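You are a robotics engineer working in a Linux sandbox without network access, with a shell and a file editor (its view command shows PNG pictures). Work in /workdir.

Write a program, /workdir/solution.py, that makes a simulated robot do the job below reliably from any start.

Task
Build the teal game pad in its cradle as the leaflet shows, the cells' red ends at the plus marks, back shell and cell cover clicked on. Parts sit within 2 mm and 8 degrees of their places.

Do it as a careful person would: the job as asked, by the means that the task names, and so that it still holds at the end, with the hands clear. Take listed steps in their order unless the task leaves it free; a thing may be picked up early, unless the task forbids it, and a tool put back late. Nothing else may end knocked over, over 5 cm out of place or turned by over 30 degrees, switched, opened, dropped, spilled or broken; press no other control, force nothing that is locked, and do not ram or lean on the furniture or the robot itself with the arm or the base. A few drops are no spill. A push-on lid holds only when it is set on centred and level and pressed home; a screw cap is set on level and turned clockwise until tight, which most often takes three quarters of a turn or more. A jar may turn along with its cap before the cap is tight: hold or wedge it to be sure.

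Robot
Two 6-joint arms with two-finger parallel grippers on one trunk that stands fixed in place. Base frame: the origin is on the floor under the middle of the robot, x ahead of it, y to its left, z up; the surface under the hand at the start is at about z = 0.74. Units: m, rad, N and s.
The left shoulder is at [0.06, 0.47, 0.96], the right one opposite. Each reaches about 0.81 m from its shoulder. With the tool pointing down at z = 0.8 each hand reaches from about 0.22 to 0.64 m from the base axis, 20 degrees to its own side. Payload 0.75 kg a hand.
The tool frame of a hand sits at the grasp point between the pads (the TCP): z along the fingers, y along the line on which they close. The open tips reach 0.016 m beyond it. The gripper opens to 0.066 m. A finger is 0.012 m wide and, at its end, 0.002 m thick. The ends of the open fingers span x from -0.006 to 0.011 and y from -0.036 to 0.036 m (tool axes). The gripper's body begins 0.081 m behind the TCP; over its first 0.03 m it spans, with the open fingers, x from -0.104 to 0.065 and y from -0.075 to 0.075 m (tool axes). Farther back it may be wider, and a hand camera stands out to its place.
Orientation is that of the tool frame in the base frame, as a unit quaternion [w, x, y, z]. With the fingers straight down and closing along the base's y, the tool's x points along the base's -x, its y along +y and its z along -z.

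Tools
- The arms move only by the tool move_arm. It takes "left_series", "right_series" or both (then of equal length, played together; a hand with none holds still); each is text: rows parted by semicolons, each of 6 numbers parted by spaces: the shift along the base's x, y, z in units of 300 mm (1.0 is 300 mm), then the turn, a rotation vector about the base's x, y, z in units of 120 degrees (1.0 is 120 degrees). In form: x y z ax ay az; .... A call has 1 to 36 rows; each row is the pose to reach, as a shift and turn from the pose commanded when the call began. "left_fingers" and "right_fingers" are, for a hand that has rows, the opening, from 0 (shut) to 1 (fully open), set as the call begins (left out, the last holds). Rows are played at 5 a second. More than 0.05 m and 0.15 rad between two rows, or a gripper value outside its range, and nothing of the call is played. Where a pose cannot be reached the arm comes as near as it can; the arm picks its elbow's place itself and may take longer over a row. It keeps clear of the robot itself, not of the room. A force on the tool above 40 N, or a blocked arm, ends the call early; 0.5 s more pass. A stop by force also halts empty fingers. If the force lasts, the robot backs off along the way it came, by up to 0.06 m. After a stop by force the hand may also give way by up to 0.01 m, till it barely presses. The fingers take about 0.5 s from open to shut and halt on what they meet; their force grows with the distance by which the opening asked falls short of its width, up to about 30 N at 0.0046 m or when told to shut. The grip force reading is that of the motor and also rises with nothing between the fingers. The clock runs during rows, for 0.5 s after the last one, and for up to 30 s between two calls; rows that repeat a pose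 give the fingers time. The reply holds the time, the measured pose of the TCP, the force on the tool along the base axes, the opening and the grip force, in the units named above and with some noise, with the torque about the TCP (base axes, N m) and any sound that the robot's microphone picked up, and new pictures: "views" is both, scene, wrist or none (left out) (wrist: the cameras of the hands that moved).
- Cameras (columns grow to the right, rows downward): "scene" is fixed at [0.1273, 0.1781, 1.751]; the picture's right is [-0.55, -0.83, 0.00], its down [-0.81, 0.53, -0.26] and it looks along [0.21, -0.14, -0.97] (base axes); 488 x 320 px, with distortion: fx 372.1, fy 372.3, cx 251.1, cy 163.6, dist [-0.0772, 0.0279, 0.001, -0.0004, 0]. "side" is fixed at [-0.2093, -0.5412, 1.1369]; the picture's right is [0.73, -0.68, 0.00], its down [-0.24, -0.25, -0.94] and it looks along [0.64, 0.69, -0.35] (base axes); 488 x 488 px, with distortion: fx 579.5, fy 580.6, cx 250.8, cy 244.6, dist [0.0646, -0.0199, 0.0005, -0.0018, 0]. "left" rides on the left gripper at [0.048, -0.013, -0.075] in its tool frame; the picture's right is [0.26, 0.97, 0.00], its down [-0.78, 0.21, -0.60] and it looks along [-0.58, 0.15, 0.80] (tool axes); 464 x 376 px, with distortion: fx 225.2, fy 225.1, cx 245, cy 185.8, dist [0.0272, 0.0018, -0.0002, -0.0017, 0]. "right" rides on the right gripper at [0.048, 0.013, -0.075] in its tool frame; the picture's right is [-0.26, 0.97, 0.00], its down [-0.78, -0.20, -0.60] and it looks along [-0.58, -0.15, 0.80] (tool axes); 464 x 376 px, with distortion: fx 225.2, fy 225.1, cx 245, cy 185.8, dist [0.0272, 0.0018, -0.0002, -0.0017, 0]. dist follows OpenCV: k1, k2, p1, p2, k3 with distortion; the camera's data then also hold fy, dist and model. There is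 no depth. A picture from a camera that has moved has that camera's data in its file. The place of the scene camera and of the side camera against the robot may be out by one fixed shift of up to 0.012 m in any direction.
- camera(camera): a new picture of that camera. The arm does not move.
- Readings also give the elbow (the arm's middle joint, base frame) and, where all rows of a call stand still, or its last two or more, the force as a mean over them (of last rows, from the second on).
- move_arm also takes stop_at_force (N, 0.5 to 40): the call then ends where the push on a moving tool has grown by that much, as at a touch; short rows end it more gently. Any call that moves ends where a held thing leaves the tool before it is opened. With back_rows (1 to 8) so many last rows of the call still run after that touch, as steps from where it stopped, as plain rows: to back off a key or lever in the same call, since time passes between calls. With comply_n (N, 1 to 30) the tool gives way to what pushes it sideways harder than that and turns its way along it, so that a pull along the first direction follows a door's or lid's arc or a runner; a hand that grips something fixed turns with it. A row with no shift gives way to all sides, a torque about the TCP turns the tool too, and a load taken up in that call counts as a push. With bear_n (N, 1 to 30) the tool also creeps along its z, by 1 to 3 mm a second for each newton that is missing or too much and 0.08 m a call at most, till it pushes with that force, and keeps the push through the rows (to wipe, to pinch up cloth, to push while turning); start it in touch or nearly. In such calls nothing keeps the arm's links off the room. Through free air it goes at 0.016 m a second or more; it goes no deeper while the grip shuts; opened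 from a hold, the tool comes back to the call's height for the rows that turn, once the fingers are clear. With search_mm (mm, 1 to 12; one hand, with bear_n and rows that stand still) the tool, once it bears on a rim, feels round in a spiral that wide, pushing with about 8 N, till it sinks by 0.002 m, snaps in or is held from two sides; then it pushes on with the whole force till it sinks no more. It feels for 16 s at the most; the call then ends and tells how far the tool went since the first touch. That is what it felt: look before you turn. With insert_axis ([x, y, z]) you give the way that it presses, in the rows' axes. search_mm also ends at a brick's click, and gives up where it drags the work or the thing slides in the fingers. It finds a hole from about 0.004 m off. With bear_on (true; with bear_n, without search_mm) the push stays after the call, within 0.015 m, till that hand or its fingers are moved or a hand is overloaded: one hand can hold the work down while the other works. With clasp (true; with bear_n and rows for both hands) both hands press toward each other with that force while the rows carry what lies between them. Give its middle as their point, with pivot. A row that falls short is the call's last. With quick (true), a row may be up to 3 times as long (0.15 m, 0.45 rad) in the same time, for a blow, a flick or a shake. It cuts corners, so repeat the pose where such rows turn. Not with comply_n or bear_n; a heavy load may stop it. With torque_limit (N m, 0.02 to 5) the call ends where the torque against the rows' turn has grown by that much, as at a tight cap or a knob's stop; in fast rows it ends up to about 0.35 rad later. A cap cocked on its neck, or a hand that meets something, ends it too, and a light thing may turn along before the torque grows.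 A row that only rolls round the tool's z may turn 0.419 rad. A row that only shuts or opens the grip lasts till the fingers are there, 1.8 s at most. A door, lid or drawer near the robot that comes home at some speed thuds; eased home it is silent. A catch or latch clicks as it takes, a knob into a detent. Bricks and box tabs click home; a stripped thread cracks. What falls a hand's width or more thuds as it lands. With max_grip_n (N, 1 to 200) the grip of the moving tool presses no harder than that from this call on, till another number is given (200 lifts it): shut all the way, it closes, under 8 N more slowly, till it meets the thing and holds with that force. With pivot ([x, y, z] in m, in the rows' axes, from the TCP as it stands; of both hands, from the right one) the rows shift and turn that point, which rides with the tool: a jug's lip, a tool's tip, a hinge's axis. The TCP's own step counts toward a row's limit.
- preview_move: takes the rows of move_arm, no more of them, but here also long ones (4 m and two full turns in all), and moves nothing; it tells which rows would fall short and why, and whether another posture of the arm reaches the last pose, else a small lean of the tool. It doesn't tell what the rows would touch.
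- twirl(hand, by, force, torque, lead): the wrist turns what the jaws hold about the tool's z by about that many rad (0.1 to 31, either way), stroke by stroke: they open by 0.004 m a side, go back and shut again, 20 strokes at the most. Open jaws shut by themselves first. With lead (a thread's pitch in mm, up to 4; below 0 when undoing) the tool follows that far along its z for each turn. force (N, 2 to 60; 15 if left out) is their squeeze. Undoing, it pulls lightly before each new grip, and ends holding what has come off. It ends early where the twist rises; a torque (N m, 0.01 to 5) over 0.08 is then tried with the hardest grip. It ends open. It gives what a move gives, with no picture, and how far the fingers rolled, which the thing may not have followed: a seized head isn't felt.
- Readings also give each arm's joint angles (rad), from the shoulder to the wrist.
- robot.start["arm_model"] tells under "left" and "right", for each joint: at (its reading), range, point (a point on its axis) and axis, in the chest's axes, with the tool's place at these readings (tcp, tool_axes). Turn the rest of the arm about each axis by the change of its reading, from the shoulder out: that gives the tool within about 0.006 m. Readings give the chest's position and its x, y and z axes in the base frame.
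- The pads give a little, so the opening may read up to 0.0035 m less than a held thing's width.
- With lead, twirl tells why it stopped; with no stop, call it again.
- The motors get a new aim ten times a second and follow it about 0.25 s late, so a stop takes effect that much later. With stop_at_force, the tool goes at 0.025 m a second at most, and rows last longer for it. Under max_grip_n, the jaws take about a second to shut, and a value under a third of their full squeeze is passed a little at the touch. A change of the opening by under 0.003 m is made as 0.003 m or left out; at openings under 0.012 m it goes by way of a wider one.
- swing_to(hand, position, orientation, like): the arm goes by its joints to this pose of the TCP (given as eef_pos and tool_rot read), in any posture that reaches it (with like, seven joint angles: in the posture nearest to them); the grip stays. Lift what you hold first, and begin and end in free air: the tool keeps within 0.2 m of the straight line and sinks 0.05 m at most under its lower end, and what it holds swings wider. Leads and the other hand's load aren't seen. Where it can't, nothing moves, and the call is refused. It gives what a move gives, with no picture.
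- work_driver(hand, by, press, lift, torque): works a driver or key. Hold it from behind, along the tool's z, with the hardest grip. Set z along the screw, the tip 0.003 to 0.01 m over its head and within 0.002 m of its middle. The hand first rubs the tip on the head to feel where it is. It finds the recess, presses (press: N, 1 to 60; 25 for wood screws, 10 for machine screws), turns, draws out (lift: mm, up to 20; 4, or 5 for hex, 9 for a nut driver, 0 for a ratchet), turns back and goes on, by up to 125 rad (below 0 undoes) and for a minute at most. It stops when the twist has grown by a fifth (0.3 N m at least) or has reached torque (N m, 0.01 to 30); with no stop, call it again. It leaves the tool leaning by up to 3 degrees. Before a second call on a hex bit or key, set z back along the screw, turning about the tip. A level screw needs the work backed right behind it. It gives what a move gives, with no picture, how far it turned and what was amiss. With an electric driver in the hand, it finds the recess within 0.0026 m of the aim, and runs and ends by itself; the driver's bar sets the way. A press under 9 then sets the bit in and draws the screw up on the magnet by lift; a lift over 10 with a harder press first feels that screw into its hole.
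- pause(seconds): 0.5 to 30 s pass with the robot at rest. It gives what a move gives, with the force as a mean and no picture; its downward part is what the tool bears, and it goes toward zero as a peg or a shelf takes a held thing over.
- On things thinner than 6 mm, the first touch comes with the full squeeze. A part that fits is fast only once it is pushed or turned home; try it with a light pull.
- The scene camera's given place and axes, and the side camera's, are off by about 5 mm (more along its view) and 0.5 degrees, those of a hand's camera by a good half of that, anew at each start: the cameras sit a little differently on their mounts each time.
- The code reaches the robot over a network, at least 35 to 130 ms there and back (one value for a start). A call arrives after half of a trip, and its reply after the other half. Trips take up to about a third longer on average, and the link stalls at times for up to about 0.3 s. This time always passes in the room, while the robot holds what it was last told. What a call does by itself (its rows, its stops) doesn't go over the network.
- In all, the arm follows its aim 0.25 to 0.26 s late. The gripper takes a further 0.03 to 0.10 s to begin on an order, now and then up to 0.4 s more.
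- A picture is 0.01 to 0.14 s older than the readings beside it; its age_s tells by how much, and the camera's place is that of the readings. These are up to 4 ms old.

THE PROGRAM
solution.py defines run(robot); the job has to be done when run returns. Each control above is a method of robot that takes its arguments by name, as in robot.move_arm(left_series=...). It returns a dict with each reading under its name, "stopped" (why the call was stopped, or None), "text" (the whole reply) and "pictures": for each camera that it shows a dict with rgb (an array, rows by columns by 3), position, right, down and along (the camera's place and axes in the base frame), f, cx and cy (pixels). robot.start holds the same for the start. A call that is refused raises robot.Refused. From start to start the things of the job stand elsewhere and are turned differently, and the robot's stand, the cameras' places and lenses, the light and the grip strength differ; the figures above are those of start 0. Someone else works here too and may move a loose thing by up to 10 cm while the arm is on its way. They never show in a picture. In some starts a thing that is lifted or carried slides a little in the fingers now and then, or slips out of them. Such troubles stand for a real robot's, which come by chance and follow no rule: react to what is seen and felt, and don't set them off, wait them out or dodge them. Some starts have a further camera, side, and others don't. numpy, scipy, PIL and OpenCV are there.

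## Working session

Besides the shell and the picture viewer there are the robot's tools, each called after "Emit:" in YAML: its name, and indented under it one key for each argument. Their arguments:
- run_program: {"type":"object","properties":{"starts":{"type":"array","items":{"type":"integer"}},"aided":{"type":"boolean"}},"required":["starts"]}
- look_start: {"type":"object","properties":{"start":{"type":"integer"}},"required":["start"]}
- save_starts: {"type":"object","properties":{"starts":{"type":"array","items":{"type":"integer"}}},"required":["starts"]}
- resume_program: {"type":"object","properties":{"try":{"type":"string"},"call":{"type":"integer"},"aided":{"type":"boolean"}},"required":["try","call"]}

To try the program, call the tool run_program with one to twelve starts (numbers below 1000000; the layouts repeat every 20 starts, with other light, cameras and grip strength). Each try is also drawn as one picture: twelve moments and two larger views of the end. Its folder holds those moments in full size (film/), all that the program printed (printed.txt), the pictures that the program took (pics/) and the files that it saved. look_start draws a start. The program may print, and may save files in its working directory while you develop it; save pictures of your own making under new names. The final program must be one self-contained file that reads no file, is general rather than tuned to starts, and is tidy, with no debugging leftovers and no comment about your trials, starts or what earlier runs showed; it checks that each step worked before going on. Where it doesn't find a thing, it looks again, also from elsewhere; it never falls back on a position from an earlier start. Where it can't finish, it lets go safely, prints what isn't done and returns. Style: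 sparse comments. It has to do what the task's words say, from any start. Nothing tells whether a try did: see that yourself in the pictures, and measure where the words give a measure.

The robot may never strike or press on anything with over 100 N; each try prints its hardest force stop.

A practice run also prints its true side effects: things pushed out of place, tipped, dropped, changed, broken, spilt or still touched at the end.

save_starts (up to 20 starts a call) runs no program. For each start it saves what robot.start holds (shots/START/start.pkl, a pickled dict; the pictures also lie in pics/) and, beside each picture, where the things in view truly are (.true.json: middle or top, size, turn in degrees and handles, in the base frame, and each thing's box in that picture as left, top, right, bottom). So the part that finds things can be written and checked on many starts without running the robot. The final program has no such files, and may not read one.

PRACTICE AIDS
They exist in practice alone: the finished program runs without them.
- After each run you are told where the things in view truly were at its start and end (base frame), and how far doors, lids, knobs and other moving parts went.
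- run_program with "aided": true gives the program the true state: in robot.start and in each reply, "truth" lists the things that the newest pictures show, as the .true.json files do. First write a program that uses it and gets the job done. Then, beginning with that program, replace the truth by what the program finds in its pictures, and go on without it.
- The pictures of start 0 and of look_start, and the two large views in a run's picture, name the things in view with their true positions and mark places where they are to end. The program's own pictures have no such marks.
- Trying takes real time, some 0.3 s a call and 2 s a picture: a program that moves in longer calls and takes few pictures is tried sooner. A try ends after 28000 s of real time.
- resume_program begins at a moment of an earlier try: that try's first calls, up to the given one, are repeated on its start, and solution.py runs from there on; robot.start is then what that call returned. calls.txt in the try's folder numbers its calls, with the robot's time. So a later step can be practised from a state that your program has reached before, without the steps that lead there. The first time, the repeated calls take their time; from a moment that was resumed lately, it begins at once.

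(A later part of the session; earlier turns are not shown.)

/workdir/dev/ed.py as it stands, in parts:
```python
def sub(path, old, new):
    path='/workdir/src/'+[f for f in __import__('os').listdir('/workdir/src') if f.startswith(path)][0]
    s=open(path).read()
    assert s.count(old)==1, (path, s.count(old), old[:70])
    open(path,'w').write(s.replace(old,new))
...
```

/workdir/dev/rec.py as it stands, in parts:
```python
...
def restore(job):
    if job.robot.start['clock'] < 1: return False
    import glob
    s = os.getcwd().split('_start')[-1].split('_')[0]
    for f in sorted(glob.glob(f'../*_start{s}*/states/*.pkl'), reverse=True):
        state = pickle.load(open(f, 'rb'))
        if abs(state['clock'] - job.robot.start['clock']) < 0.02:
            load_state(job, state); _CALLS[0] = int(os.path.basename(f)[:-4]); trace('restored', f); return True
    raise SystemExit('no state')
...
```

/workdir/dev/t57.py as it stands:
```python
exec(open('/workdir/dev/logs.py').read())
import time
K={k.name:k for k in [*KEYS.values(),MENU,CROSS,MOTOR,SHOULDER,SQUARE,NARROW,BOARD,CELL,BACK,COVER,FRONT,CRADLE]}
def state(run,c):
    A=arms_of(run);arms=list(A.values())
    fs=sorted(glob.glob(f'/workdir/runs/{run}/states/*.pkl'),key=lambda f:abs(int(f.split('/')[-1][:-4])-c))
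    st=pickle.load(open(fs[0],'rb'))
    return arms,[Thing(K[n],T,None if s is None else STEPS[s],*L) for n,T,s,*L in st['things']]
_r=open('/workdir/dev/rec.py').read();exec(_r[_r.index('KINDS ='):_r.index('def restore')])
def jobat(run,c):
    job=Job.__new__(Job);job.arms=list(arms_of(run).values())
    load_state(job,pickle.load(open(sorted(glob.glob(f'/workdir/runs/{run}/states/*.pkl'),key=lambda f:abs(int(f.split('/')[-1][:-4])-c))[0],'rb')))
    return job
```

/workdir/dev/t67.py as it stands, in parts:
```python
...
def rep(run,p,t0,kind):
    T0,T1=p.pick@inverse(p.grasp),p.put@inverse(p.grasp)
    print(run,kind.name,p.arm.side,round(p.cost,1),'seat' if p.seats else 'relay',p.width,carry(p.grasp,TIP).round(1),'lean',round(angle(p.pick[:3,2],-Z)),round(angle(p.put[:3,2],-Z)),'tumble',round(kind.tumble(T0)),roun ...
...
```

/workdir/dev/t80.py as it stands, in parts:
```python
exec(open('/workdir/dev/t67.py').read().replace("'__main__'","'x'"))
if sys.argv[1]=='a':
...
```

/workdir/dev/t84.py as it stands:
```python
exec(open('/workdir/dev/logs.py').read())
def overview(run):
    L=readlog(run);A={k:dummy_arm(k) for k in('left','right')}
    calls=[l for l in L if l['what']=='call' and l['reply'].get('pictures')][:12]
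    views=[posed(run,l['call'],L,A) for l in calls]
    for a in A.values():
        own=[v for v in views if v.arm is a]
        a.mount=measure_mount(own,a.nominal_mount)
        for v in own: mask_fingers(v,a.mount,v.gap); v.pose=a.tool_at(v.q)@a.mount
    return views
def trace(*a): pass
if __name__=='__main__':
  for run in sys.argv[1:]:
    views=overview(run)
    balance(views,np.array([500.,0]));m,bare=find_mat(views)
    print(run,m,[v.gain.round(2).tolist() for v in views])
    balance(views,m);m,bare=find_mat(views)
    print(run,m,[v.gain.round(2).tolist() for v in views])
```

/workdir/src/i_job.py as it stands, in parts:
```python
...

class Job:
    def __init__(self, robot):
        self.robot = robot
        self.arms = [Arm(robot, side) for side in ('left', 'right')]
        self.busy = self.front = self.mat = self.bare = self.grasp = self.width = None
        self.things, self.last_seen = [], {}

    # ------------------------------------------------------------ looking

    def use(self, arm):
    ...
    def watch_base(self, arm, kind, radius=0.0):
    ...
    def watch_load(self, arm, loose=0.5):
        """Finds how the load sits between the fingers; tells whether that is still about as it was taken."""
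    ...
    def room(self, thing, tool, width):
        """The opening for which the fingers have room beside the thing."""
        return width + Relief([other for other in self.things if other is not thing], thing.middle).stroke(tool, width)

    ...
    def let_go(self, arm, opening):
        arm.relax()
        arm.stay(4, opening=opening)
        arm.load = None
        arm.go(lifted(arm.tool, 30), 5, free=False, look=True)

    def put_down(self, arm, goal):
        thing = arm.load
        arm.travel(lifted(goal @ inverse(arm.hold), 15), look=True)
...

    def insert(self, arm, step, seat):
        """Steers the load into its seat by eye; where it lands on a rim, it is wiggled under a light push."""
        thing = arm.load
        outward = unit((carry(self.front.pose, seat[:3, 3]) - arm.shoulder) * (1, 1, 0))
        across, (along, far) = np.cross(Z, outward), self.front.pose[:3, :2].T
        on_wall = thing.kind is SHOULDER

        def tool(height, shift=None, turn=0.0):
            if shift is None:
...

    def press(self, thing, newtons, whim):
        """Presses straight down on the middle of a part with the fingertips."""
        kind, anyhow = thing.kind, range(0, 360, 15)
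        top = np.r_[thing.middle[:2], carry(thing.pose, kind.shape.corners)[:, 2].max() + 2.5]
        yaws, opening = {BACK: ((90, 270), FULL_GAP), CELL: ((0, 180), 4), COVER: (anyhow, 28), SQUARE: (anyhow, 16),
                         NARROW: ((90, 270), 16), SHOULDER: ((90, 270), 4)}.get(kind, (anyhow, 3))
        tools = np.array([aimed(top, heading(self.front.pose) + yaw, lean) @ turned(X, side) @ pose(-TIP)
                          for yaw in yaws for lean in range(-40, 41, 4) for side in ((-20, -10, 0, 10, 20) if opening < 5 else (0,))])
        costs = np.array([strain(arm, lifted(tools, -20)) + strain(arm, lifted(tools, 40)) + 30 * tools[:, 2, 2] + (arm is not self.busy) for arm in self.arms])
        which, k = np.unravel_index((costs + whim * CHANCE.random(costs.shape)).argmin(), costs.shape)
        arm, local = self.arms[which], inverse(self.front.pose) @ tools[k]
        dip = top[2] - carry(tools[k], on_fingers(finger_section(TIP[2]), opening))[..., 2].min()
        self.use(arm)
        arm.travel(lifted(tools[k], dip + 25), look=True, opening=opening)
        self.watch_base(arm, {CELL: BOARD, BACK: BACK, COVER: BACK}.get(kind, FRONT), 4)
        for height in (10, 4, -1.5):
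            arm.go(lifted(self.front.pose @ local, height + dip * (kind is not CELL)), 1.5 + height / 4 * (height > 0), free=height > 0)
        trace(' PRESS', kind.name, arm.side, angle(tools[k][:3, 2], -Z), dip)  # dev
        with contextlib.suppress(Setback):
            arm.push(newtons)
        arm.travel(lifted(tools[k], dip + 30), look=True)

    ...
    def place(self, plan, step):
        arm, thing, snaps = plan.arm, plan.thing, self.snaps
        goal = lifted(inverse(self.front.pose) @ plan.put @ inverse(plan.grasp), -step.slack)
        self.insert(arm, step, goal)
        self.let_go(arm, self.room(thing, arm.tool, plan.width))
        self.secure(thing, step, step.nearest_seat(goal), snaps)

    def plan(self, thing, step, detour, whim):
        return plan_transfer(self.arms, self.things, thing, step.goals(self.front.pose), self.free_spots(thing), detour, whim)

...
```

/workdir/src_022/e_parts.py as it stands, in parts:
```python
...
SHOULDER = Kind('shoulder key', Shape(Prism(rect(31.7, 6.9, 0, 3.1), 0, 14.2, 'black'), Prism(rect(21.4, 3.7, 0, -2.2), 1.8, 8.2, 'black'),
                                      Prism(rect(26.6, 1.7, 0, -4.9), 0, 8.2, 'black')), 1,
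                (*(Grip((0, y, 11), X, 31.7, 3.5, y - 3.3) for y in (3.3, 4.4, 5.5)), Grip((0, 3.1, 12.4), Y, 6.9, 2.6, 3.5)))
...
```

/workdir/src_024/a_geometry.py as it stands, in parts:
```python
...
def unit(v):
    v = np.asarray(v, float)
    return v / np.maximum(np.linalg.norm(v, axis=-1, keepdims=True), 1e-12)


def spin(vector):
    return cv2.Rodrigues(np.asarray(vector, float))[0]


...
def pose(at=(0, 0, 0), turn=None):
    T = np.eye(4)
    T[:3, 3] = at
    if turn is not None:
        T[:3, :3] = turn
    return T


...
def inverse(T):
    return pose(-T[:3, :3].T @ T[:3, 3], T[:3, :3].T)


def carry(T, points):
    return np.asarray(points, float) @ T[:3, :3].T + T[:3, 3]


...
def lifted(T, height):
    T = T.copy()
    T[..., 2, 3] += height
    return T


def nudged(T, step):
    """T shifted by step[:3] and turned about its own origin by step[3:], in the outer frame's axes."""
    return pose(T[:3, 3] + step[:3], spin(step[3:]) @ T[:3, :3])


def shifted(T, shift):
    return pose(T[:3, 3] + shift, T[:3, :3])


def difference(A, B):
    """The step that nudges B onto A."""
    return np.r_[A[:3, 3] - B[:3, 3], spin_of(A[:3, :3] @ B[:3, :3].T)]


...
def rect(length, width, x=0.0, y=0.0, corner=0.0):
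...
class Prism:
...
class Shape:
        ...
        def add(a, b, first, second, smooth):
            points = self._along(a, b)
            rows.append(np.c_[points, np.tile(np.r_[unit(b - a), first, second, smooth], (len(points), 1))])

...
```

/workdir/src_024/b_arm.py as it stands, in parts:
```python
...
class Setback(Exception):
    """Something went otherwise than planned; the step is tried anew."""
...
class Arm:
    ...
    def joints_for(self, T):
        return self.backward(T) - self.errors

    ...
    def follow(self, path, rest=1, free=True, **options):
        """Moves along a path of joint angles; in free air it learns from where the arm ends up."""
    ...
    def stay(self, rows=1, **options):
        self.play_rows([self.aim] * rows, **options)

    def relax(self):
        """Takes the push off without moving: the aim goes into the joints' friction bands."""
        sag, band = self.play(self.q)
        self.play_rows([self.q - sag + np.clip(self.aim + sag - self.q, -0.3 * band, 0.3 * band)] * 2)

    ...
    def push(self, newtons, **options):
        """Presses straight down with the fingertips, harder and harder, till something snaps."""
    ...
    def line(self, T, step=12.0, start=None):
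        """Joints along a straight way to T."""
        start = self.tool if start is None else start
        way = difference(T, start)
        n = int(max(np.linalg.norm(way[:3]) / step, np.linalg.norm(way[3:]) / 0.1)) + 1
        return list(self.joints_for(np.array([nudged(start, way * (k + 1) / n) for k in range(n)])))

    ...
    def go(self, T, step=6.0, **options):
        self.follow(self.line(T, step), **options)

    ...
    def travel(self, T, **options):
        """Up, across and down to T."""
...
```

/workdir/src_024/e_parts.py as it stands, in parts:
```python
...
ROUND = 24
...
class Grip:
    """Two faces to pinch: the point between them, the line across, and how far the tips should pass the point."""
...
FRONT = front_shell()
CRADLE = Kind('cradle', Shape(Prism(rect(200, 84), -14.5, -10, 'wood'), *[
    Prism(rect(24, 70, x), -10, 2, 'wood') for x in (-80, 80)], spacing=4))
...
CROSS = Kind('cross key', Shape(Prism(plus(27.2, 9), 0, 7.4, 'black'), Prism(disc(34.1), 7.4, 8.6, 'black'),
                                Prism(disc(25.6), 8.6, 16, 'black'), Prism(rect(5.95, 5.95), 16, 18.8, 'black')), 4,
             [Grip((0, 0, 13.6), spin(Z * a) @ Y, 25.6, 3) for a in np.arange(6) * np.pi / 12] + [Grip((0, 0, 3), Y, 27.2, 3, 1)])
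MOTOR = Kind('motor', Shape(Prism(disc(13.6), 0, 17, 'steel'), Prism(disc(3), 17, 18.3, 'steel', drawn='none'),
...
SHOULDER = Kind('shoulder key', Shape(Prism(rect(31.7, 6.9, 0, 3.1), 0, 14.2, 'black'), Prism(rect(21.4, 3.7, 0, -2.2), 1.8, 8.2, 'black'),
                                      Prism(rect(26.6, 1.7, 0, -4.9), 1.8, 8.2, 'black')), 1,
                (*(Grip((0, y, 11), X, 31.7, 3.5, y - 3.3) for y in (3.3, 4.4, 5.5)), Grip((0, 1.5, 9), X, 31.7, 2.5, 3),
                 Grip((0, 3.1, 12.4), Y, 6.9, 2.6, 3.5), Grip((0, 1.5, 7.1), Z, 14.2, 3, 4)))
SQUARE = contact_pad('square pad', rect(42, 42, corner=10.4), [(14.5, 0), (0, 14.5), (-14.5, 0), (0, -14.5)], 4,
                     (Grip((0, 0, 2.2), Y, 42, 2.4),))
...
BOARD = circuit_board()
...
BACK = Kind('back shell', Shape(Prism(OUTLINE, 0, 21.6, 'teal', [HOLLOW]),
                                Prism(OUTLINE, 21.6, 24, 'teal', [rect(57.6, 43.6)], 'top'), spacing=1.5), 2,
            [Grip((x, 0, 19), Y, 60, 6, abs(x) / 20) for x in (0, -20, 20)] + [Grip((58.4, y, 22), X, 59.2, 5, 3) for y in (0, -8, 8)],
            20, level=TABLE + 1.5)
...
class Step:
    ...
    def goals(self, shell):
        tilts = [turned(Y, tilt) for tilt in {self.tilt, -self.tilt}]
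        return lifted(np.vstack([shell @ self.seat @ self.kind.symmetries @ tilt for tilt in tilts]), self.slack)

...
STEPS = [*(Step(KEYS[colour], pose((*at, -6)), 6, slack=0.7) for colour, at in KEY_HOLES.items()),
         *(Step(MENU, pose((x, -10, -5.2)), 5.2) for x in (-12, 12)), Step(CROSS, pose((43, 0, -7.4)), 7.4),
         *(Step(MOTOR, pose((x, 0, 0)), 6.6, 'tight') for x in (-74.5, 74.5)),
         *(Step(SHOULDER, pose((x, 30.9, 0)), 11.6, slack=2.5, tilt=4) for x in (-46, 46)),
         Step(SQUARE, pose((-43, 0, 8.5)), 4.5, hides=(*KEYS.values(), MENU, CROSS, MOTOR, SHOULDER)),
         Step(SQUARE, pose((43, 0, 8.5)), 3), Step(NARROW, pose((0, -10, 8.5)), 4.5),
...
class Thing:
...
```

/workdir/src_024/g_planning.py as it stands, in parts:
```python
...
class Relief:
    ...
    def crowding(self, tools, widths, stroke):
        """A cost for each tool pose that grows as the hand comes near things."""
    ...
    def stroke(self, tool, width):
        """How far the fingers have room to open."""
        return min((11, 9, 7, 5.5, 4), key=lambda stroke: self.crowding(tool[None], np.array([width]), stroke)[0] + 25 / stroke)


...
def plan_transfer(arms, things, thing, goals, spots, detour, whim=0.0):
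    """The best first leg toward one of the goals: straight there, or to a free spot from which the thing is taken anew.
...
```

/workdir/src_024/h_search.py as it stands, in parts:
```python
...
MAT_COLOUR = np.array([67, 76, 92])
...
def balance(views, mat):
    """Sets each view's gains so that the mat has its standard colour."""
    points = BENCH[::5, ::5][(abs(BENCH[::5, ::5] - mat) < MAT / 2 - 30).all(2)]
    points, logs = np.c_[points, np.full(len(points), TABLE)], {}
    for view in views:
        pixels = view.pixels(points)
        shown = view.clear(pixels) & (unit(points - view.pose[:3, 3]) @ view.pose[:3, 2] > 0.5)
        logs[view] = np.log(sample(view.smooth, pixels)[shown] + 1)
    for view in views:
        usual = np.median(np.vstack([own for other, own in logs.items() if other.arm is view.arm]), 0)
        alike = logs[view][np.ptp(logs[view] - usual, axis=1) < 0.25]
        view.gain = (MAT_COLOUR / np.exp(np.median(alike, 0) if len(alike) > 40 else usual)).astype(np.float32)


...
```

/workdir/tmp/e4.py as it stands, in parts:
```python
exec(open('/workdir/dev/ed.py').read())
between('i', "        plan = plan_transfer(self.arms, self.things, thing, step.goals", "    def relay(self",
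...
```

```bash
cd /workdir && cat dev/ed.py && cat > tmp/e1.py <<'EOF'
exec(open('/workdir/dev/ed.py').read())
sub('h','''        usual = np.median(np.vstack([own for other, own in logs.items() if other.arm is view.arm]), 0)
''','''        usual = np.vstack([own for other, own in logs.items() if other.arm is view.arm])
        cast = np.ptp(usual - np.log(MAT_COLOUR), axis=1)
        usual = np.median(usual[cast < np.percentile(cast, 15) + 0.1], 0)
''')
sub('g','''        return min((11, 9, 7, 5.5, 4), key=lambda stroke: self.crowding(tool[None], np.array([width]), stroke)[0] + 25 / stroke)
''','''        return min((11, 9, 7, 5.5, 4), key=lambda stroke: (1 + stroke / 10) * self.crowding(tool[None], np.array([width]), stroke)[0] + 25 / stroke)
''')
sub('e','''Prism(rect(26.6, 1.7, 0, -4.9), 1.8, 8.2, 'black')''','''Prism(rect(26.6, 1.7, 0, -4.9), 0, 8.2, 'black')''')
sub('e','''[Grip((0, 0, 13.6), spin(Z * a) @ Y, 25.6, 3)''','''[Grip((0, 0, 14.2), spin(Z * a) @ Y, 25.6, 2.8)''')
sub('e','''11.6, slack=2.5, tilt=4)''','''13.3, slack=4.7, tilt=10)''')
sub('i','''        arm.stay(4, opening=opening)
        arm.load = None
''','''        arm.stay(4, opening=opening)
        if arm.gap < arm.opening - 1:
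            trace('   blocked', arm.gap, arm.opening)  # dev
            arm.stay(3, opening=min(arm.opening - 3, arm.gap - 1))
        arm.load = None
''')
s=open('/workdir/src/i_job.py').read()
a=s.index('    def insert(self, arm, step, seat):');b=s.index('    def press(self, thing')
s=s[:a]+s[b:]
s=s.replace('''        self.insert(arm, step, goal)
        self.let_go(arm, self.room(thing, arm.tool, plan.width))
''','''        (Hooking if thing.kind is SHOULDER else Insertion)(self, arm, step, goal).run()
        self.let_go(arm, plan.width + 4 if thing.kind is SQUARE else self.room(thing, arm.tool, plan.width))
''')
new='''class Insertion:
    """Steers a load into its seat by eye; where it lands on a rim, it is wiggled under a light push.

    Shifts are given outward from the arm's shoulder and across that."""
    APPROACH = (-0.3, 0)

    def __init__(self, job, arm, step, seat):
        self.job, self.arm, self.step, self.seat, self.thing = job, arm, step, seat, arm.load
        outward = unit((carry(job.front.pose, seat[:3, 3]) - arm.shoulder) * (1, 1, 0))
        self.axes = np.c_[outward, np.cross(Z, outward), Z]

    def tool(self, height, shift=None, turn=(0, 0, 0)):
        way = np.r_[self.axes @ (*(self.APPROACH if shift is None else shift), height), turn]
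        return nudged(self.job.front.pose @ self.seat, way) @ inverse(self.arm.hold)

    def look(self, radius=0.0):
        """How far the load is off its seat."""
        if not self.job.watch_load(self.arm) and radius:
            raise Setback(f'the {self.thing.kind.name} slid in the fingers')
        self.job.watch_base(self.arm, self.step.base, radius)
        error = difference(self.thing.pose, self.job.front.pose @ self.seat)
        trace('  ' + __import__('sys')._getframe(1).f_code.co_name.upper(), self.thing.kind.name, np.r_[error[:3] @ self.axes, error[3:] * 57], self.arm.force @ self.axes)  # dev
        return error[:3] @ self.axes

    def wiggle(self, height, count):
        kind, slack, phase = self.thing.kind, self.step.slack, np.arange(1, 33) / 32
        swell = np.sin(np.pi * phase) ** 0.6
        sways = np.c_[(-1) ** count * (1 + 0.5 * count) * np.sin(2 * np.pi * phase), (4 + count) * swell * np.sin(10 * np.pi * phase)]
        twist = 0.07 * count if kind is CROSS else min(0.05, 0.7 / kind.shape.radius) * (kind.turns != ROUND)
        turns = np.outer(twist * swell * np.sin(7 * np.pi * phase), Z)
        tools = [self.tool(max(height - drop, slack - 2), *sway) for drop, *sway in zip(1.8 + 1.7 * phase, sways, turns)]
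        tools += [self.tool(max(height - drop, slack - 3), (0, 0)) for drop in (3.8, 4.4)]
        self.arm.follow(list(self.arm.joints_for(np.array(tools))), free=False, look=True)
        return self.look()

    def lower(self, height):
        self.arm.go(self.tool(height), 1, rest=2, free=False, look=True)
        return self.look()

    def drive(self, height, newtons):
        self.arm.go(self.tool(max(height - 4, -1)), 1, free=False)
        self.arm.push(newtons, look=True)
        return self.look()

    def sink(self):
        """Tells whether the load went in."""
        step = self.step
        height, stalls, entered = step.stroke + 1.5, 0, step.stroke - 0.9 if step.fit == 'tight' else 0.45 * step.stroke
        for _ in range(8):
            aim = height - 4 if height > step.slack + 4.5 else step.slack - 1
            before, (*aside, height) = height, self.wiggle(height, stalls) if stalls else self.lower(aim)
            stalls = 0 if height < (before - 1.2 if stalls else aim + 1.4) else stalls + 1
            enough = entered if stalls or step.fit == 'tight' else step.slack + 1.2
            if height < enough or stalls > (0 if step.fit == 'snap' else 2) or np.hypot(*aside) > 3.8:
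                break
        for newtons in (15, 23, 31) if step.fit == 'tight' and height < step.stroke - 0.3 and np.hypot(*aside) < 1.8 else ():
            *aside, height = self.drive(height, newtons)
            if not 1.2 < height < entered:
                break
        return np.hypot(*aside) < 3 and (step.fit == 'snap' or height < max(entered, 0.6 * step.stroke))

    def run(self):
        arm, stroke, hides_base = self.arm, self.step.stroke, self.thing.kind is BACK
        if hides_base:
            arm.travel(shifted(self.tool(30), -50 * X), look=True)
            self.look(5)
        arm.travel(self.tool(stroke + 22), look=True)
        self.look(0 if hides_base else 5)
        for attempt in range(5):
            if attempt:
                arm.relax()
                arm.go(lifted(arm.tool, 8), 2, free=False)
                arm.go(self.tool(stroke + 14), 3, look=True)
                self.look(3)
            for height in (9, 5, 1.5):
                arm.go(self.tool(stroke + height), 4 if height > 5 else 1.5, look=True)
                self.look()
            if self.sink():
                return
        raise Setback(f'the {self.thing.kind.name} does not go in')


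class Hooking(Insertion):
    """A shoulder key dips its low corner into the notch, is drawn against the wall, then along it, then down.

    Shifts are given toward the key's low side and away from the shell."""
    APPROACH = (-3.5, 1.5)

    def __init__(self, job, arm, step, seat):
        super().__init__(job, arm, step, seat)
        self.low = -np.sign(seat[2, 0])
        self.axes = job.front.pose[:3, :3] * (self.low, 1, 1)

    def slide(self, *stations):
        """Each station is a shift, a height and the degrees by which the key's high end is swung outward."""
        path, start = [], self.arm.tool
        for along, out, height, swing in stations:
            turn = -self.low * np.radians(swing * Z + np.clip(7 - height, 0, 5) * self.axes[:, 1])
            path += self.arm.line(end := self.tool(height, (along, out), turn), 1, start)
            start = end
        self.arm.follow(path, rest=2, free=False, look=True)
        return self.look()

    def sink(self):
        along, out, height = self.slide((-3.5, 1.5, 10.3, 1.2))
        if height > 12.2:
            along, out, height = self.slide((along - 2, 1, height - 1, 1.2), (-3.7, 1, 10, 1.2))
        along, out, height = self.slide((-3.3, -2.2, 10, 1.2), (-3.1, -2.2, 9.3, 1.2))
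        if out < -1.7:
            return False
        for reach in (2.5, 4.5):
            along, out, height = self.slide((reach, -1.8, 8.8, 1.2), (reach, -1.3, 7, 1.2))
            if along > -1.3:
                break
        stalls = 0
        while height > 4.5 and stalls < 3 and abs(along) < 2.2:
            before, side = height, (along + 2, out + (-0.6, -1.2, 0.8)[stalls])
            sweep = [(*side, height - 2, swing) for swing in (1.2, 2, 2.7, 2, 1, 0, -0.7) if stalls]
            along, out, height = self.slide(*sweep, (*side, max(height - 3.5, 2.5), 1))
            stalls += height > before - 1
        return height < 6.3


class Job:
'''
s=s.replace('class Job:\n',new)
open('/workdir/src/i_job.py','w').write(s)
EOF
python tmp/e1.py && ./build.sh && python dev/t84.py 024_start60 024_start57 024_start55 024_start73 | cut -c1-60; cat dev/t67.py; cat dev/t82.py
```

```text
def sub(path, old, new):
    path='/workdir/src/'+[f for f in __import__('os').listdir('/workdir/src') if f.startswith(path)][0]
    s=open(path).read()
    assert s.count(old)==1, (path, s.count(old), old[:70])
    open(path,'w').write(s.replace(old,new))
def between(path, start, end, new):
    path='/workdir/src/'+[f for f in __import__('os').listdir('/workdir/src') if f.startswith(path)][0]
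    s=open(path).read()
    assert s.count(start)==1, (path, s.count(start), start[:70])
    a=s.index(start); b=s.index(end,a+1)
    open(path,'w').write(s[:a]+new+s[b:])
024_start60 [418. 148.] [[1.2599999904632568, 1.269999980926
024_start60 [418. 148.] [[1.2699999809265137, 1.289999961853
024_start57 [416. 110.] [[0.8799999952316284, 0.949999988079
024_start57 [416. 110.] [[0.8999999761581421, 0.970000028610
024_start55 [408.  76.] [[1.0399999618530273, 1.029999971389
024_start55 [408.  76.] [[1.0499999523162842, 1.049999952316
024_start73 [520.  46.] [[0.8999999761581421, 0.920000016689
024_start73 [520.  46.] [[0.8999999761581421, 0.920000016689
exec(open('/workdir/dev/t57.py').read())
def rep(run,p,t0,kind):
    T0,T1=p.pick@inverse(p.grasp),p.put@inverse(p.grasp)
    print(run,kind.name,p.arm.side,round(p.cost,1),'seat' if p.seats else 'relay',p.width,carry(p.grasp,TIP).round(1),'lean',round(angle(p.pick[:3,2],-Z)),round(angle(p.put[:3,2],-Z)),'tumble',round(kind.tumble(T0)),round(kind.tumble(T1)),'q',p.arm.joints_for(p.put)[1:3].round(2),'t',round(time.time()-t0,1))
spots=[np.array([310.,0]),np.array([350.,150]),np.array([350.,-150]),np.array([450.,260]),np.array([450.,-260])]
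if __name__=='__main__':
  for run,c,i in (('022_start50',427,10),('022_start53',452,10),('021_start313',233,10),('022_start48',357,9),('022_start48',402,10),('022_start54',91,0),('022_start47',489,10),('022_start49',49,0),('022_start48',207,6),('021_start43',346,14),('021_start43',420,16),('021_start43',448,17)):
    arms,things=state(run,c);step=STEPS[i]
    for t in [t for t in things if t.kind is step.kind and t.step is None][:1]:
        t0=time.time();rep(run,plan_transfer(arms,things,t,step.goals(things[0].pose),spots,3),t0,t.kind)
  arms,things=state('022_start48',49)
  for i in (0,4,7,9,6):
    step=STEPS[i];t=[t for t in things if t.kind is step.kind][0]
    for r in t.kind.rests[1:]:
        t.pose=turned(Z,40,(330,-120,TABLE))@r
        t0=time.time();rep('flip',plan_transfer(arms,things[:2]+[t],t,step.goals(things[0].pose),spots,3),t0,t.kind)
exec(open('/workdir/dev/t57.py').read())
# releases: opening asked, gap reached, tip height over the shell floor
import re
for run in sorted(glob.glob('/workdir/runs/'+sys.argv[1])):
    run=run.split('/')[-1];L=readlog(run);calls={l['call']:l for l in L if l['what']=='call'}
    S=[l for l in L if l['what']=='sight'];A=arms_of(run) if S else None
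    for c,l in calls.items():
        for side in ('left','right'):
            f=l['args'].get(side+'_fingers')
            if f and c>60 and abs(calls[c-1]['reply'][side+'_grasp_force'])>4 and len(l['args'][side+'_series'].split(';'))==4:
                prev=[s for s in S if c-3<=s['call']<c and s['side']==side]
                if len(prev)<2 or prev[-1]['kind']!='front shell': continue
                part=[s for s in prev if s['kind']!='front shell'][-1]
                if sys.argv[2] not in part['kind']: continue
                F=prev[-1];tool=inverse(F['pose'])@F['camera']@inverse(F['mount'])
                tips=carry(tool,on_fingers(finger_section(16.5),f*66).reshape(-1,3))
                print(run,c,part['kind'],'ask %.1f got %.1f then %.1f force %.1f'%(f*66,1000*l['reply'][side+'_finger_gap'],1000*calls[c+1]['reply'][side+'_finger_gap'],calls[c+1]['reply'][side+'_grasp_force']),'tipz %.1f'%tips[:,2].min(),'tip y',tips[:,1].min().round(1),tips[:,1].max().round(1),'x',tips[:,0].min().round(1),tips[:,0].max().round(1),'part z %.1f'%(inverse(F['pose'])@part['pose'])[2,3])
```

```bash
cd /workdir && cat > dev/t85.py <<'EOF'
exec(open('/workdir/dev/t67.py').read().split("if __name__")[0])
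seen=set()
for d in sorted(glob.glob('/workdir/runs/02[1-4]_start*'),reverse=True):
    run=d.split('/')[-1];n=int(run.split('start')[1])
    if n%20 in seen or n>=100 or not glob.glob(d+'/states/*'): continue
    seen.add(n%20)
    arms,things=state(run,0)
    F=things[0].pose
    keep=[t for t in things if t.kind in (FRONT,CRADLE,SHOULDER,BACK,BOARD)]
    keep+=[Thing(s.kind,F@s.seat,s,s.seat) for s in STEPS[:9]]
    for i,t in zip((9,10),[t for t in things if t.kind is SHOULDER]):
        t0=time.time();rep(run,plan_transfer(arms,keep,t,STEPS[i].goals(F),spots,3),t0,t.kind)
EOF
python dev/t85.py; python dev/t82.py "024*" "" | awk '{for(i=1;i<=NF;i++) if($i=="ask"){d=$(i+3)-$(i+1); if(d<-0.5||d>0.5) print}}' | cut -c1-110 | head -30
```

```text
024_start73 shoulder key right 8.2 relay 31.7 [0.  3.7 7.5] lean 6 6 tumble 0 0 q [0.88 1.18] t 5.6
024_start73 shoulder key left inf seat 31.7 [0.  3.3 7.5] lean 0 10 tumble 0 10 q [1.34 0.2 ] t 0.1
024_start59 shoulder key right 10.9 seat 6.9 [-0.1  3.1 12.2] lean 18 28 tumble 0 10 q [1.05 0.85] t 0.1
024_start59 shoulder key right 3.5 seat 31.7 [0.  3.3 9.6] lean 0 10 tumble 0 10 q [0.96 0.95] t 0.1
024_start58 shoulder key right 7.6 relay 31.7 [0.  3.3 7.5] lean 0 0 tumble 0 0 q [0.87 1.21] t 4.9
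024_start58 shoulder key right 4.5 seat 31.7 [ 0.   3.3 10.7] lean 6 12 tumble 1 10 q [1.02 0.84] t 0.1
024_start57 shoulder key left 3.0 seat 31.7 [0.  3.2 9.6] lean 7 12 tumble 1 10 q [0.84 1.21] t 0.1
024_start57 shoulder key left 3.5 seat 31.7 [0.  3.3 9.6] lean 1 10 tumble 1 10 q [0.99 0.9 ] t 0.1
024_start56 shoulder key right 10.8 relay 6.9 [-0.3  3.1 11.4] lean 18 18 tumble 0 0 q [0.84 1.3 ] t 5.1
024_start56 shoulder key right 6.4 seat 31.7 [ 0.   3.4 10.7] lean 12 16 tumble 1 10 q [1.1  0.69] t 0.1
024_start55 shoulder key left 4.0 seat 31.7 [0.  3.3 9.6] lean 0 10 tumble 0 10 q [0.85 1.16] t 0.1
024_start55 shoulder key right 6.3 relay 31.7 [0.  3.3 7.5] lean 0 0 tumble 0 0 q [0.87 1.18] t 4.9
022_start54 shoulder key right 12.3 relay 31.7 [0. 5. 8.] lean 31 30 tumble 1 0 q [0.96 1.14] t 5.0
022_start54 shoulder key right 12.7 seat 31.7 [ 0.   5.7 10.7] lean 30 32 tumble 1 10 q [1.13 0.72] t 0.1
022_start50 shoulder key left 4.7 seat 31.7 [ 0.   3.3 10.7] lean 7 12 tumble 1 10 q [1.04 0.79] t 0.1
022_start50 shoulder key right 16.0 relay 31.7 [0.  3.3 7.5] lean 0 0 tumble 0 0 q [0.88 1.18] t 5.4
022_start49 shoulder key left 3.1 seat 31.7 [0.  3.2 9.6] lean 6 12 tumble 1 10 q [0.79 1.3 ] t 0.1
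022_start49 shoulder key right 6.3 relay 31.7 [0.  3.3 7.5] lean 0 0 tumble 0 0 q [0.87 1.2 ] t 5.0
022_start48 shoulder key right 4.2 seat 31.7 [0.  3.3 9.6] lean 0 10 tumble 0 10 q [1.06 0.76] t 0.1
022_start48 shoulder key right 3.1 seat 31.7 [0.  3.2 9.6] lean 6 12 tumble 0 10 q [0.88 1.12] t 0.1
022_start47 shoulder key right 7.6 relay 31.7 [0.  2.9 7.5] lean 6 6 tumble 0 0 q [0.84 1.27] t 5.1
022_start47 shoulder key right 4.4 seat 31.7 [ 0.   3.3 10.7] lean 6 12 tumble 0 10 q [1.01 0.86] t 0.1
021_start45 shoulder key right 7.6 relay 31.7 [0.  2.9 7.5] lean 5 6 tumble 1 0 q [0.9  1.14] t 4.9
021_start45 shoulder key right 4.4 seat 31.7 [ 0.   3.3 10.7] lean 6 12 tumble 2 10 q [0.98 0.92] t 0.1
021_start44 shoulder key right 7.8 relay 31.7 [0.  2.9 7.5] lean 5 6 tumble 1 0 q [0.91 1.14] t 5.3
021_start44 shoulder key right 4.8 seat 31.7 [0.  3.3 9.6] lean 0 10 tumble 0 10 q [1.06 0.75] t 0.1
021_start43 shoulder key right 7.5 seat 31.7 [ 0.   3.4 10.7] lean 13 16 tumble 1 10 q [1.12 0.66] t 0.1
021_start43 shoulder key right 3.6 seat 31.7 [0.  3.3 9.6] lean 0 10 tumble 0 10 q [0.99 0.89] t 0.1
024_start55 73 pink key ask 21.9 got 21.2 then 21.2 force 0.0 tipz 4.0 tip y -13.1 12.6 x -63.0 -53.2 part z -
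024_start55 105 orange key ask 21.9 got 21.2 then 21.2 force 0.1 tipz 5.5 tip y 5.7 21.8 x -57.2 -29.8 part z 
024_start55 398 square pad ask 51.0 got 46.8 then 46.8 force 0.1 tipz 7.4 tip y -26.5 28.4 x 40.0 49.8 part z 
024_start57 401 square pad ask 49.0 got 47.7 then 48.8 force 0.0 tipz 7.6 tip y -26.3 26.5 x -47.3 -37.5 part 
024_start58 416 square pad ask 49.0 got 46.6 then 47.4 force 0.0 tipz 8.0 tip y -26.1 26.8 x -47.1 -37.2 part 
024_start59 143 menu key ask 18.4 got 17.8 then 17.8 force 0.0 tipz 5.1 tip y -21.5 0.7 x -15.6 -5.8 part z -4
024_start59 160 menu key ask 18.4 got 17.8 then 17.8 force 0.0 tipz 4.6 tip y -21.3 0.9 x 6.9 16.8 part z -5.3
024_start59 355 square pad ask 49.0 got 47.3 then 48.6 force 0.1 tipz 9.9 tip y -25.8 27.1 x 36.6 45.8 part z 
024_start73 211 white key ask 21.9 got 21.3 then 21.3 force 0.1 tipz 3.8 tip y -19.7 -10.0 x -56.4 -30.7 part 
```

Emit:
run_program:
  starts: [533,516,530,514,528,519]

```text
start 533: the program ran to its end; ended at 1112 s after 354 calls; force stops 0; side effects: none; picture: runs/025_start533/film.png
truly, at the start (base frame, m): orange round key middle [0.404, -0.118, 0.747], turned 122.0 degrees; purple round key middle [0.611, -0.078, 0.747], turned 178.0 degrees; white round key middle [0.348, -0.151, 0.747], turned -23.0 degrees; pink round key middle [0.615, -0.156, 0.747], turned -41.0 degrees; cross key middle [0.617, -0.285, 0.749], turned 21.0 degrees; menu key middle [0.492, -0.275, 0.747], turned -116.0 degrees; menu key middle [0.482, -0.159, 0.747], turned -131.0 degrees; shoulder key middle [0.452, -0.293, 0.747], turned 94.0 degrees; rumble motor middle [0.362, 0.012, 0.752], turned 117.0 degrees; shoulder key middle [0.402, -0.058, 0.747], turned 122.0 degrees; rumble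 motor middle [0.358, -0.219, 0.752], turned -117.0 degrees; square contact pad middle [0.459, 0.327, 0.756], turned -87.0 degrees; square contact pad middle [0.461, 0.261, 0.756], turned -87.0 degrees; narrow contact pad middle [0.464, 0.209, 0.756], turned 3.0 degrees; circuit board middle [0.432, -0.021, 0.755], turned -107.0 degrees; pad cell middle [0.374, 0.114, 0.747], turned -64.0 degrees
truly, at the end (base frame, m): orange round key middle [0.404, -0.118, 0.747], turned 122.0 degrees; purple round key middle [0.611, -0.078, 0.747], turned 178.0 degrees; white round key middle [0.348, -0.151, 0.747], turned -23.0 degrees; pink round key middle [0.615, -0.156, 0.747], turned -41.0 degrees; cross key middle [0.617, -0.285, 0.749], turned 21.0 degrees; menu key middle [0.492, -0.275, 0.747], turned -116.0 degrees; menu key middle [0.482, -0.159, 0.747], turned -131.0 degrees; shoulder key middle [0.556, 0.091, 0.764], turned -90.0 degrees; rumble motor middle [0.362, 0.012, 0.752], turned 117.0 degrees; shoulder key middle [0.556, -0.001, 0.764], turned -90.0 degrees; rumble motor middle [0.358, -0.219, 0.752], turned -117.0 degrees; square contact pad middle [0.459, 0.327, 0.756], turned -87.0 degrees; square contact pad middle [0.461, 0.261, 0.756], turned -87.0 degrees; narrow contact pad middle [0.464, 0.209, 0.756], turned 3.0 degrees; circuit board middle [0.634, 0.283, 0.746], turned -75.0 degrees; pad cell middle [0.374, 0.114, 0.747], turned -64.0 degrees
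shoulder key: the shoulder key is not where it was
shoulder key: the shoulder key is not where it was
shoulder key: the shoulder key cannot be reached
shoulder key: the shoulder key does not go in
The game pad is built.
real 1056 cpu 228 sim 1110.7 MB 1690

start 516: the program ran to its end; ended at 405 s after 126 calls; force stops 0; side effects: none; picture: runs/025_start516/film.png
truly, at the start (base frame, m): orange round key middle [0.324, -0.252, 0.747], turned 95.0 degrees; purple round key middle [0.386, 0.051, 0.747], turned -14.0 degrees; white round key middle [0.464, -0.152, 0.747], turned -49.0 degrees; pink round key middle [0.422, -0.11, 0.747], turned 128.0 degrees; cross key middle [0.377, -0.251, 0.749], turned -92.0 degrees; menu key middle [0.539, -0.239, 0.747], turned 145.0 degrees; menu key middle [0.341, -0.092, 0.747], turned 30.0 degrees; shoulder key middle [0.476, -0.09, 0.747], turned -104.0 degrees; rumble motor middle [0.461, -0.192, 0.752], turned 70.0 degrees; shoulder key middle [0.578, -0.113, 0.747], turned -129.0 degrees; rumble motor middle [0.616, -0.174, 0.752], turned -99.0 degrees; square contact pad middle [0.47, 0.32, 0.756], turned -84.0 degrees; square contact pad middle [0.477, 0.254, 0.756], turned -84.0 degrees; narrow contact pad middle [0.483, 0.202, 0.756], turned 6.0 degrees; circuit board middle [0.638, 0.254, 0.75], turned -20.0 degrees; pad cell middle [0.328, 0.073, 0.747], turned -58.0 degrees
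truly, at the end (base frame, m): orange round key middle [0.324, -0.252, 0.747], turned 95.0 degrees; purple round key middle [0.386, 0.051, 0.747], turned -14.0 degrees; white round key middle [0.464, -0.152, 0.747], turned -49.0 degrees; pink round key middle [0.422, -0.11, 0.747], turned 128.0 degrees; cross key middle [0.377, -0.251, 0.749], turned -92.0 degrees; menu key middle [0.539, -0.239, 0.747], turned 145.0 degrees; menu key middle [0.341, -0.092, 0.747], turned 30.0 degrees; shoulder key middle [0.507, 0.091, 0.764], turned -90.0 degrees; rumble motor middle [0.461, -0.192, 0.752], turned 70.0 degrees; shoulder key middle [0.507, -0.001, 0.764], turned -90.0 degrees; rumble motor middle [0.616, -0.174, 0.752], turned -99.0 degrees; square contact pad middle [0.47, 0.32, 0.756], turned -84.0 degrees; square contact pad middle [0.477, 0.254, 0.756], turned -84.0 degrees; narrow contact pad middle [0.483, 0.202, 0.756], turned 6.0 degrees; circuit board middle [0.638, 0.254, 0.75], turned -20.0 degrees; pad cell middle [0.328, 0.073, 0.747], turned -58.0 degrees
The game pad is built.
real 417 cpu 71 sim 404.1 MB 663

start 530: the program ran to its end; ended at 591 s after 199 calls; force stops 0; side effects: none; picture: runs/025_start530/film.png
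truly, at the start (base frame, m): orange round key middle [0.597, -0.234, 0.747], turned 0.0 degrees; purple round key middle [0.565, -0.097, 0.747], turned 70.0 degrees; white round key middle [0.448, -0.162, 0.747], turned -110.0 degrees; pink round key middle [0.428, -0.302, 0.747], turned -114.0 degrees; cross key middle [0.49, -0.22, 0.749], turned 105.0 degrees; menu key middle [0.486, -0.282, 0.747], turned 132.0 degrees; menu key middle [0.55, -0.182, 0.747], turned 45.0 degrees; shoulder key middle [0.491, -0.126, 0.747], turned -176.0 degrees; rumble motor middle [0.624, -0.109, 0.752], turned -151.0 degrees; shoulder key middle [0.352, 0.06, 0.747], turned 66.0 degrees; rumble motor middle [0.452, 0.046, 0.752], turned -101.0 degrees; square contact pad middle [0.585, 0.313, 0.756], turned -88.0 degrees; square contact pad middle [0.587, 0.247, 0.756], turned -88.0 degrees; narrow contact pad middle [0.589, 0.195, 0.756], turned 2.0 degrees; circuit board middle [0.693, 0.26, 0.756], turned -88.0 degrees; pad cell middle [0.403, 0.153, 0.747], turned -29.0 degrees
truly, at the end (base frame, m): orange round key middle [0.597, -0.234, 0.747], turned 0.0 degrees; purple round key middle [0.565, -0.097, 0.747], turned 70.0 degrees; white round key middle [0.448, -0.162, 0.747], turned -110.0 degrees; pink round key middle [0.428, -0.302, 0.747], turned -114.0 degrees; cross key middle [0.49, -0.22, 0.749], turned 105.0 degrees; menu key middle [0.486, -0.282, 0.747], turned 132.0 degrees; menu key middle [0.55, -0.182, 0.747], turned 45.0 degrees; shoulder key middle [0.556, 0.0, 0.764], turned -90.0 degrees; rumble motor middle [0.624, -0.109, 0.752], turned -151.0 degrees; shoulder key middle [0.556, 0.092, 0.764], turned -90.0 degrees; rumble motor middle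 [0.452, 0.046, 0.752], turned -101.0 degrees; square contact pad middle [0.585, 0.313, 0.756], turned -88.0 degrees; square contact pad middle [0.587, 0.247, 0.756], turned -88.0 degrees; narrow contact pad middle [0.589, 0.195, 0.756], turned 2.0 degrees; circuit board middle [0.693, 0.26, 0.756], turned -88.0 degrees; pad cell middle [0.403, 0.153, 0.747], turned -29.0 degrees
shoulder key: the shoulder key is not in its seat
The game pad is built.
real 585 cpu 86 sim 590.0 MB 611

start 514: the program ran to its end; ended at 524 s after 179 calls; force stops 0; side effects: none; picture: runs/025_start514/film.png
truly, at the start (base frame, m): orange round key middle [0.492, -0.125, 0.747], turned -23.0 degrees; purple round key middle [0.339, -0.126, 0.747], turned 25.0 degrees; white round key middle [0.424, -0.211, 0.747], turned -45.0 degrees; pink round key middle [0.408, -0.295, 0.747], turned -7.0 degrees; cross key middle [0.604, -0.277, 0.749], turned -133.0 degrees; menu key middle [0.347, 0.085, 0.747], turned 119.0 degrees; menu key middle [0.536, -0.121, 0.747], turned -68.0 degrees; shoulder key middle [0.606, -0.121, 0.747], turned -6.0 degrees; rumble motor middle [0.406, 0.015, 0.752], turned 179.0 degrees; shoulder key middle [0.465, -0.215, 0.747], turned 58.0 degrees; rumble motor middle [0.664, -0.126, 0.752], turned 65.0 degrees; square contact pad middle [0.559, 0.323, 0.756], turned -94.0 degrees; square contact pad middle [0.554, 0.257, 0.756], turned -94.0 degrees; narrow contact pad middle [0.551, 0.205, 0.756], turned -4.0 degrees; circuit board middle [0.645, 0.252, 0.758], turned 47.0 degrees; pad cell middle [0.423, 0.086, 0.747], turned 40.0 degrees
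truly, at the end (base frame, m): orange round key middle [0.492, -0.125, 0.747], turned -23.0 degrees; purple round key middle [0.339, -0.126, 0.747], turned 25.0 degrees; white round key middle [0.424, -0.211, 0.747], turned -45.0 degrees; pink round key middle [0.408, -0.295, 0.747], turned -7.0 degrees; cross key middle [0.604, -0.277, 0.749], turned -133.0 degrees; menu key middle [0.347, 0.085, 0.747], turned 119.0 degrees; menu key middle [0.536, -0.121, 0.747], turned -68.0 degrees; shoulder key middle [0.556, -0.002, 0.764], turned -90.0 degrees; rumble motor middle [0.406, 0.015, 0.752], turned 179.0 degrees; shoulder key middle [0.557, 0.09, 0.764], turned -90.0 degrees; rumble motor middle [0.664, -0.126, 0.752], turned 65.0 degrees; square contact pad middle [0.559, 0.323, 0.756], turned -94.0 degrees; square contact pad middle [0.554, 0.257, 0.756], turned -94.0 degrees; narrow contact pad middle [0.551, 0.205, 0.756], turned -4.0 degrees; circuit board middle [0.645, 0.252, 0.758], turned 47.0 degrees; pad cell middle [0.423, 0.086, 0.747], turned 40.0 degrees
The game pad is built.
real 536 cpu 78 sim 522.8 MB 658

start 528: the program ran to its end; ended at 304 s after 96 calls; force stops 0; side effects: none; picture: runs/025_start528/film.png
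truly, at the start (base frame, m): orange round key middle [0.396, -0.388, 0.747], turned 86.0 degrees; purple round key middle [0.486, -0.298, 0.747], turned 156.0 degrees; white round key middle [0.345, -0.244, 0.747], turned -99.0 degrees; pink round key middle [0.382, -0.192, 0.747], turned -147.0 degrees; cross key middle [0.692, -0.251, 0.749], turned -116.0 degrees; menu key middle [0.49, -0.177, 0.747], turned 172.0 degrees; menu key middle [0.42, -0.237, 0.747], turned -9.0 degrees; shoulder key middle [0.549, -0.195, 0.747], turned 45.0 degrees; rumble motor middle [0.289, -0.185, 0.752], turned 114.0 degrees; shoulder key middle [0.308, -0.092, 0.747], turned 21.0 degrees; rumble motor middle [0.431, -0.195, 0.752], turned 60.0 degrees; square contact pad middle [0.397, 0.225, 0.756], turned -91.0 degrees; square contact pad middle [0.396, 0.159, 0.756], turned -91.0 degrees; narrow contact pad middle [0.394, 0.107, 0.756], turned -1.0 degrees; circuit board middle [0.295, 0.076, 0.754], turned 118.0 degrees; pad cell middle [0.334, 0.012, 0.747], turned 93.0 degrees
truly, at the end (base frame, m): orange round key middle [0.396, -0.388, 0.747], turned 86.0 degrees; purple round key middle [0.486, -0.298, 0.747], turned 156.0 degrees; white round key middle [0.345, -0.244, 0.747], turned -99.0 degrees; pink round key middle [0.382, -0.192, 0.747], turned -147.0 degrees; cross key middle [0.692, -0.251, 0.749], turned -116.0 degrees; menu key middle [0.49, -0.177, 0.747], turned 172.0 degrees; menu key middle [0.42, -0.237, 0.747], turned -9.0 degrees; shoulder key middle [0.456, -0.101, 0.764], turned -90.0 degrees; rumble motor middle [0.289, -0.185, 0.752], turned 114.0 degrees; shoulder key middle [0.457, -0.009, 0.764], turned -90.0 degrees; rumble motor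 middle [0.431, -0.195, 0.752], turned 60.0 degrees; square contact pad middle [0.397, 0.225, 0.756], turned -91.0 degrees; square contact pad middle [0.396, 0.159, 0.756], turned -91.0 degrees; narrow contact pad middle [0.394, 0.107, 0.756], turned -1.0 degrees; circuit board middle [0.295, 0.076, 0.754], turned 118.0 degrees; pad cell middle [0.334, 0.012, 0.747], turned 93.0 degrees
The game pad is built.
real 335 cpu 53 sim 302.8 MB 330

start 519: the program ran to its end; ended at 365 s after 136 calls; force stops 0; side effects: none; picture: runs/025_start519/film.png
truly, at the start (base frame, m): orange round key middle [0.321, -0.185, 0.747], turned -70.0 degrees; purple round key middle [0.488, -0.266, 0.747], turned 164.0 degrees; white round key middle [0.409, -0.249, 0.747], turned 14.0 degrees; pink round key middle [0.409, -0.204, 0.747], turned -134.0 degrees; cross key middle [0.496, -0.425, 0.749], turned 163.0 degrees; menu key middle [0.392, -0.172, 0.747], turned -3.0 degrees; menu key middle [0.283, -0.149, 0.747], turned 103.0 degrees; shoulder key middle [0.644, -0.235, 0.747], turned -130.0 degrees; rumble motor middle [0.509, -0.215, 0.752], turned -151.0 degrees; shoulder key middle [0.404, -0.357, 0.747], turned -103.0 degrees; rumble motor middle [0.554, -0.245, 0.752], turned 9.0 degrees; square contact pad middle [0.513, 0.209, 0.756], turned -95.0 degrees; square contact pad middle [0.508, 0.143, 0.756], turned -95.0 degrees; narrow contact pad middle [0.504, 0.091, 0.756], turned -5.0 degrees; circuit board middle [0.366, 0.018, 0.757], turned 99.0 degrees; pad cell middle [0.371, -0.017, 0.747], turned -113.0 degrees
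truly, at the end (base frame, m): orange round key middle [0.321, -0.185, 0.747], turned -70.0 degrees; purple round key middle [0.488, -0.266, 0.747], turned 164.0 degrees; white round key middle [0.409, -0.249, 0.747], turned 14.0 degrees; pink round key middle [0.409, -0.204, 0.747], turned -134.0 degrees; cross key middle [0.496, -0.425, 0.749], turned 163.0 degrees; menu key middle [0.392, -0.172, 0.747], turned -3.0 degrees; menu key middle [0.283, -0.149, 0.747], turned 103.0 degrees; shoulder key middle [0.507, -0.101, 0.764], turned -90.0 degrees; rumble motor middle [0.509, -0.215, 0.752], turned -151.0 degrees; shoulder key middle [0.506, -0.008, 0.764], turned -90.0 degrees; rumble motor middle [0.554, -0.245, 0.752], turned 9.0 degrees; square contact pad middle [0.513, 0.209, 0.756], turned -95.0 degrees; square contact pad middle [0.508, 0.143, 0.756], turned -95.0 degrees; narrow contact pad middle [0.504, 0.091, 0.756], turned -5.0 degrees; circuit board middle [0.366, 0.018, 0.757], turned 99.0 degrees; pad cell middle [0.371, -0.017, 0.747], turned -113.0 degrees
The game pad is built.
real 412 cpu 62 sim 363.8 MB 328
```

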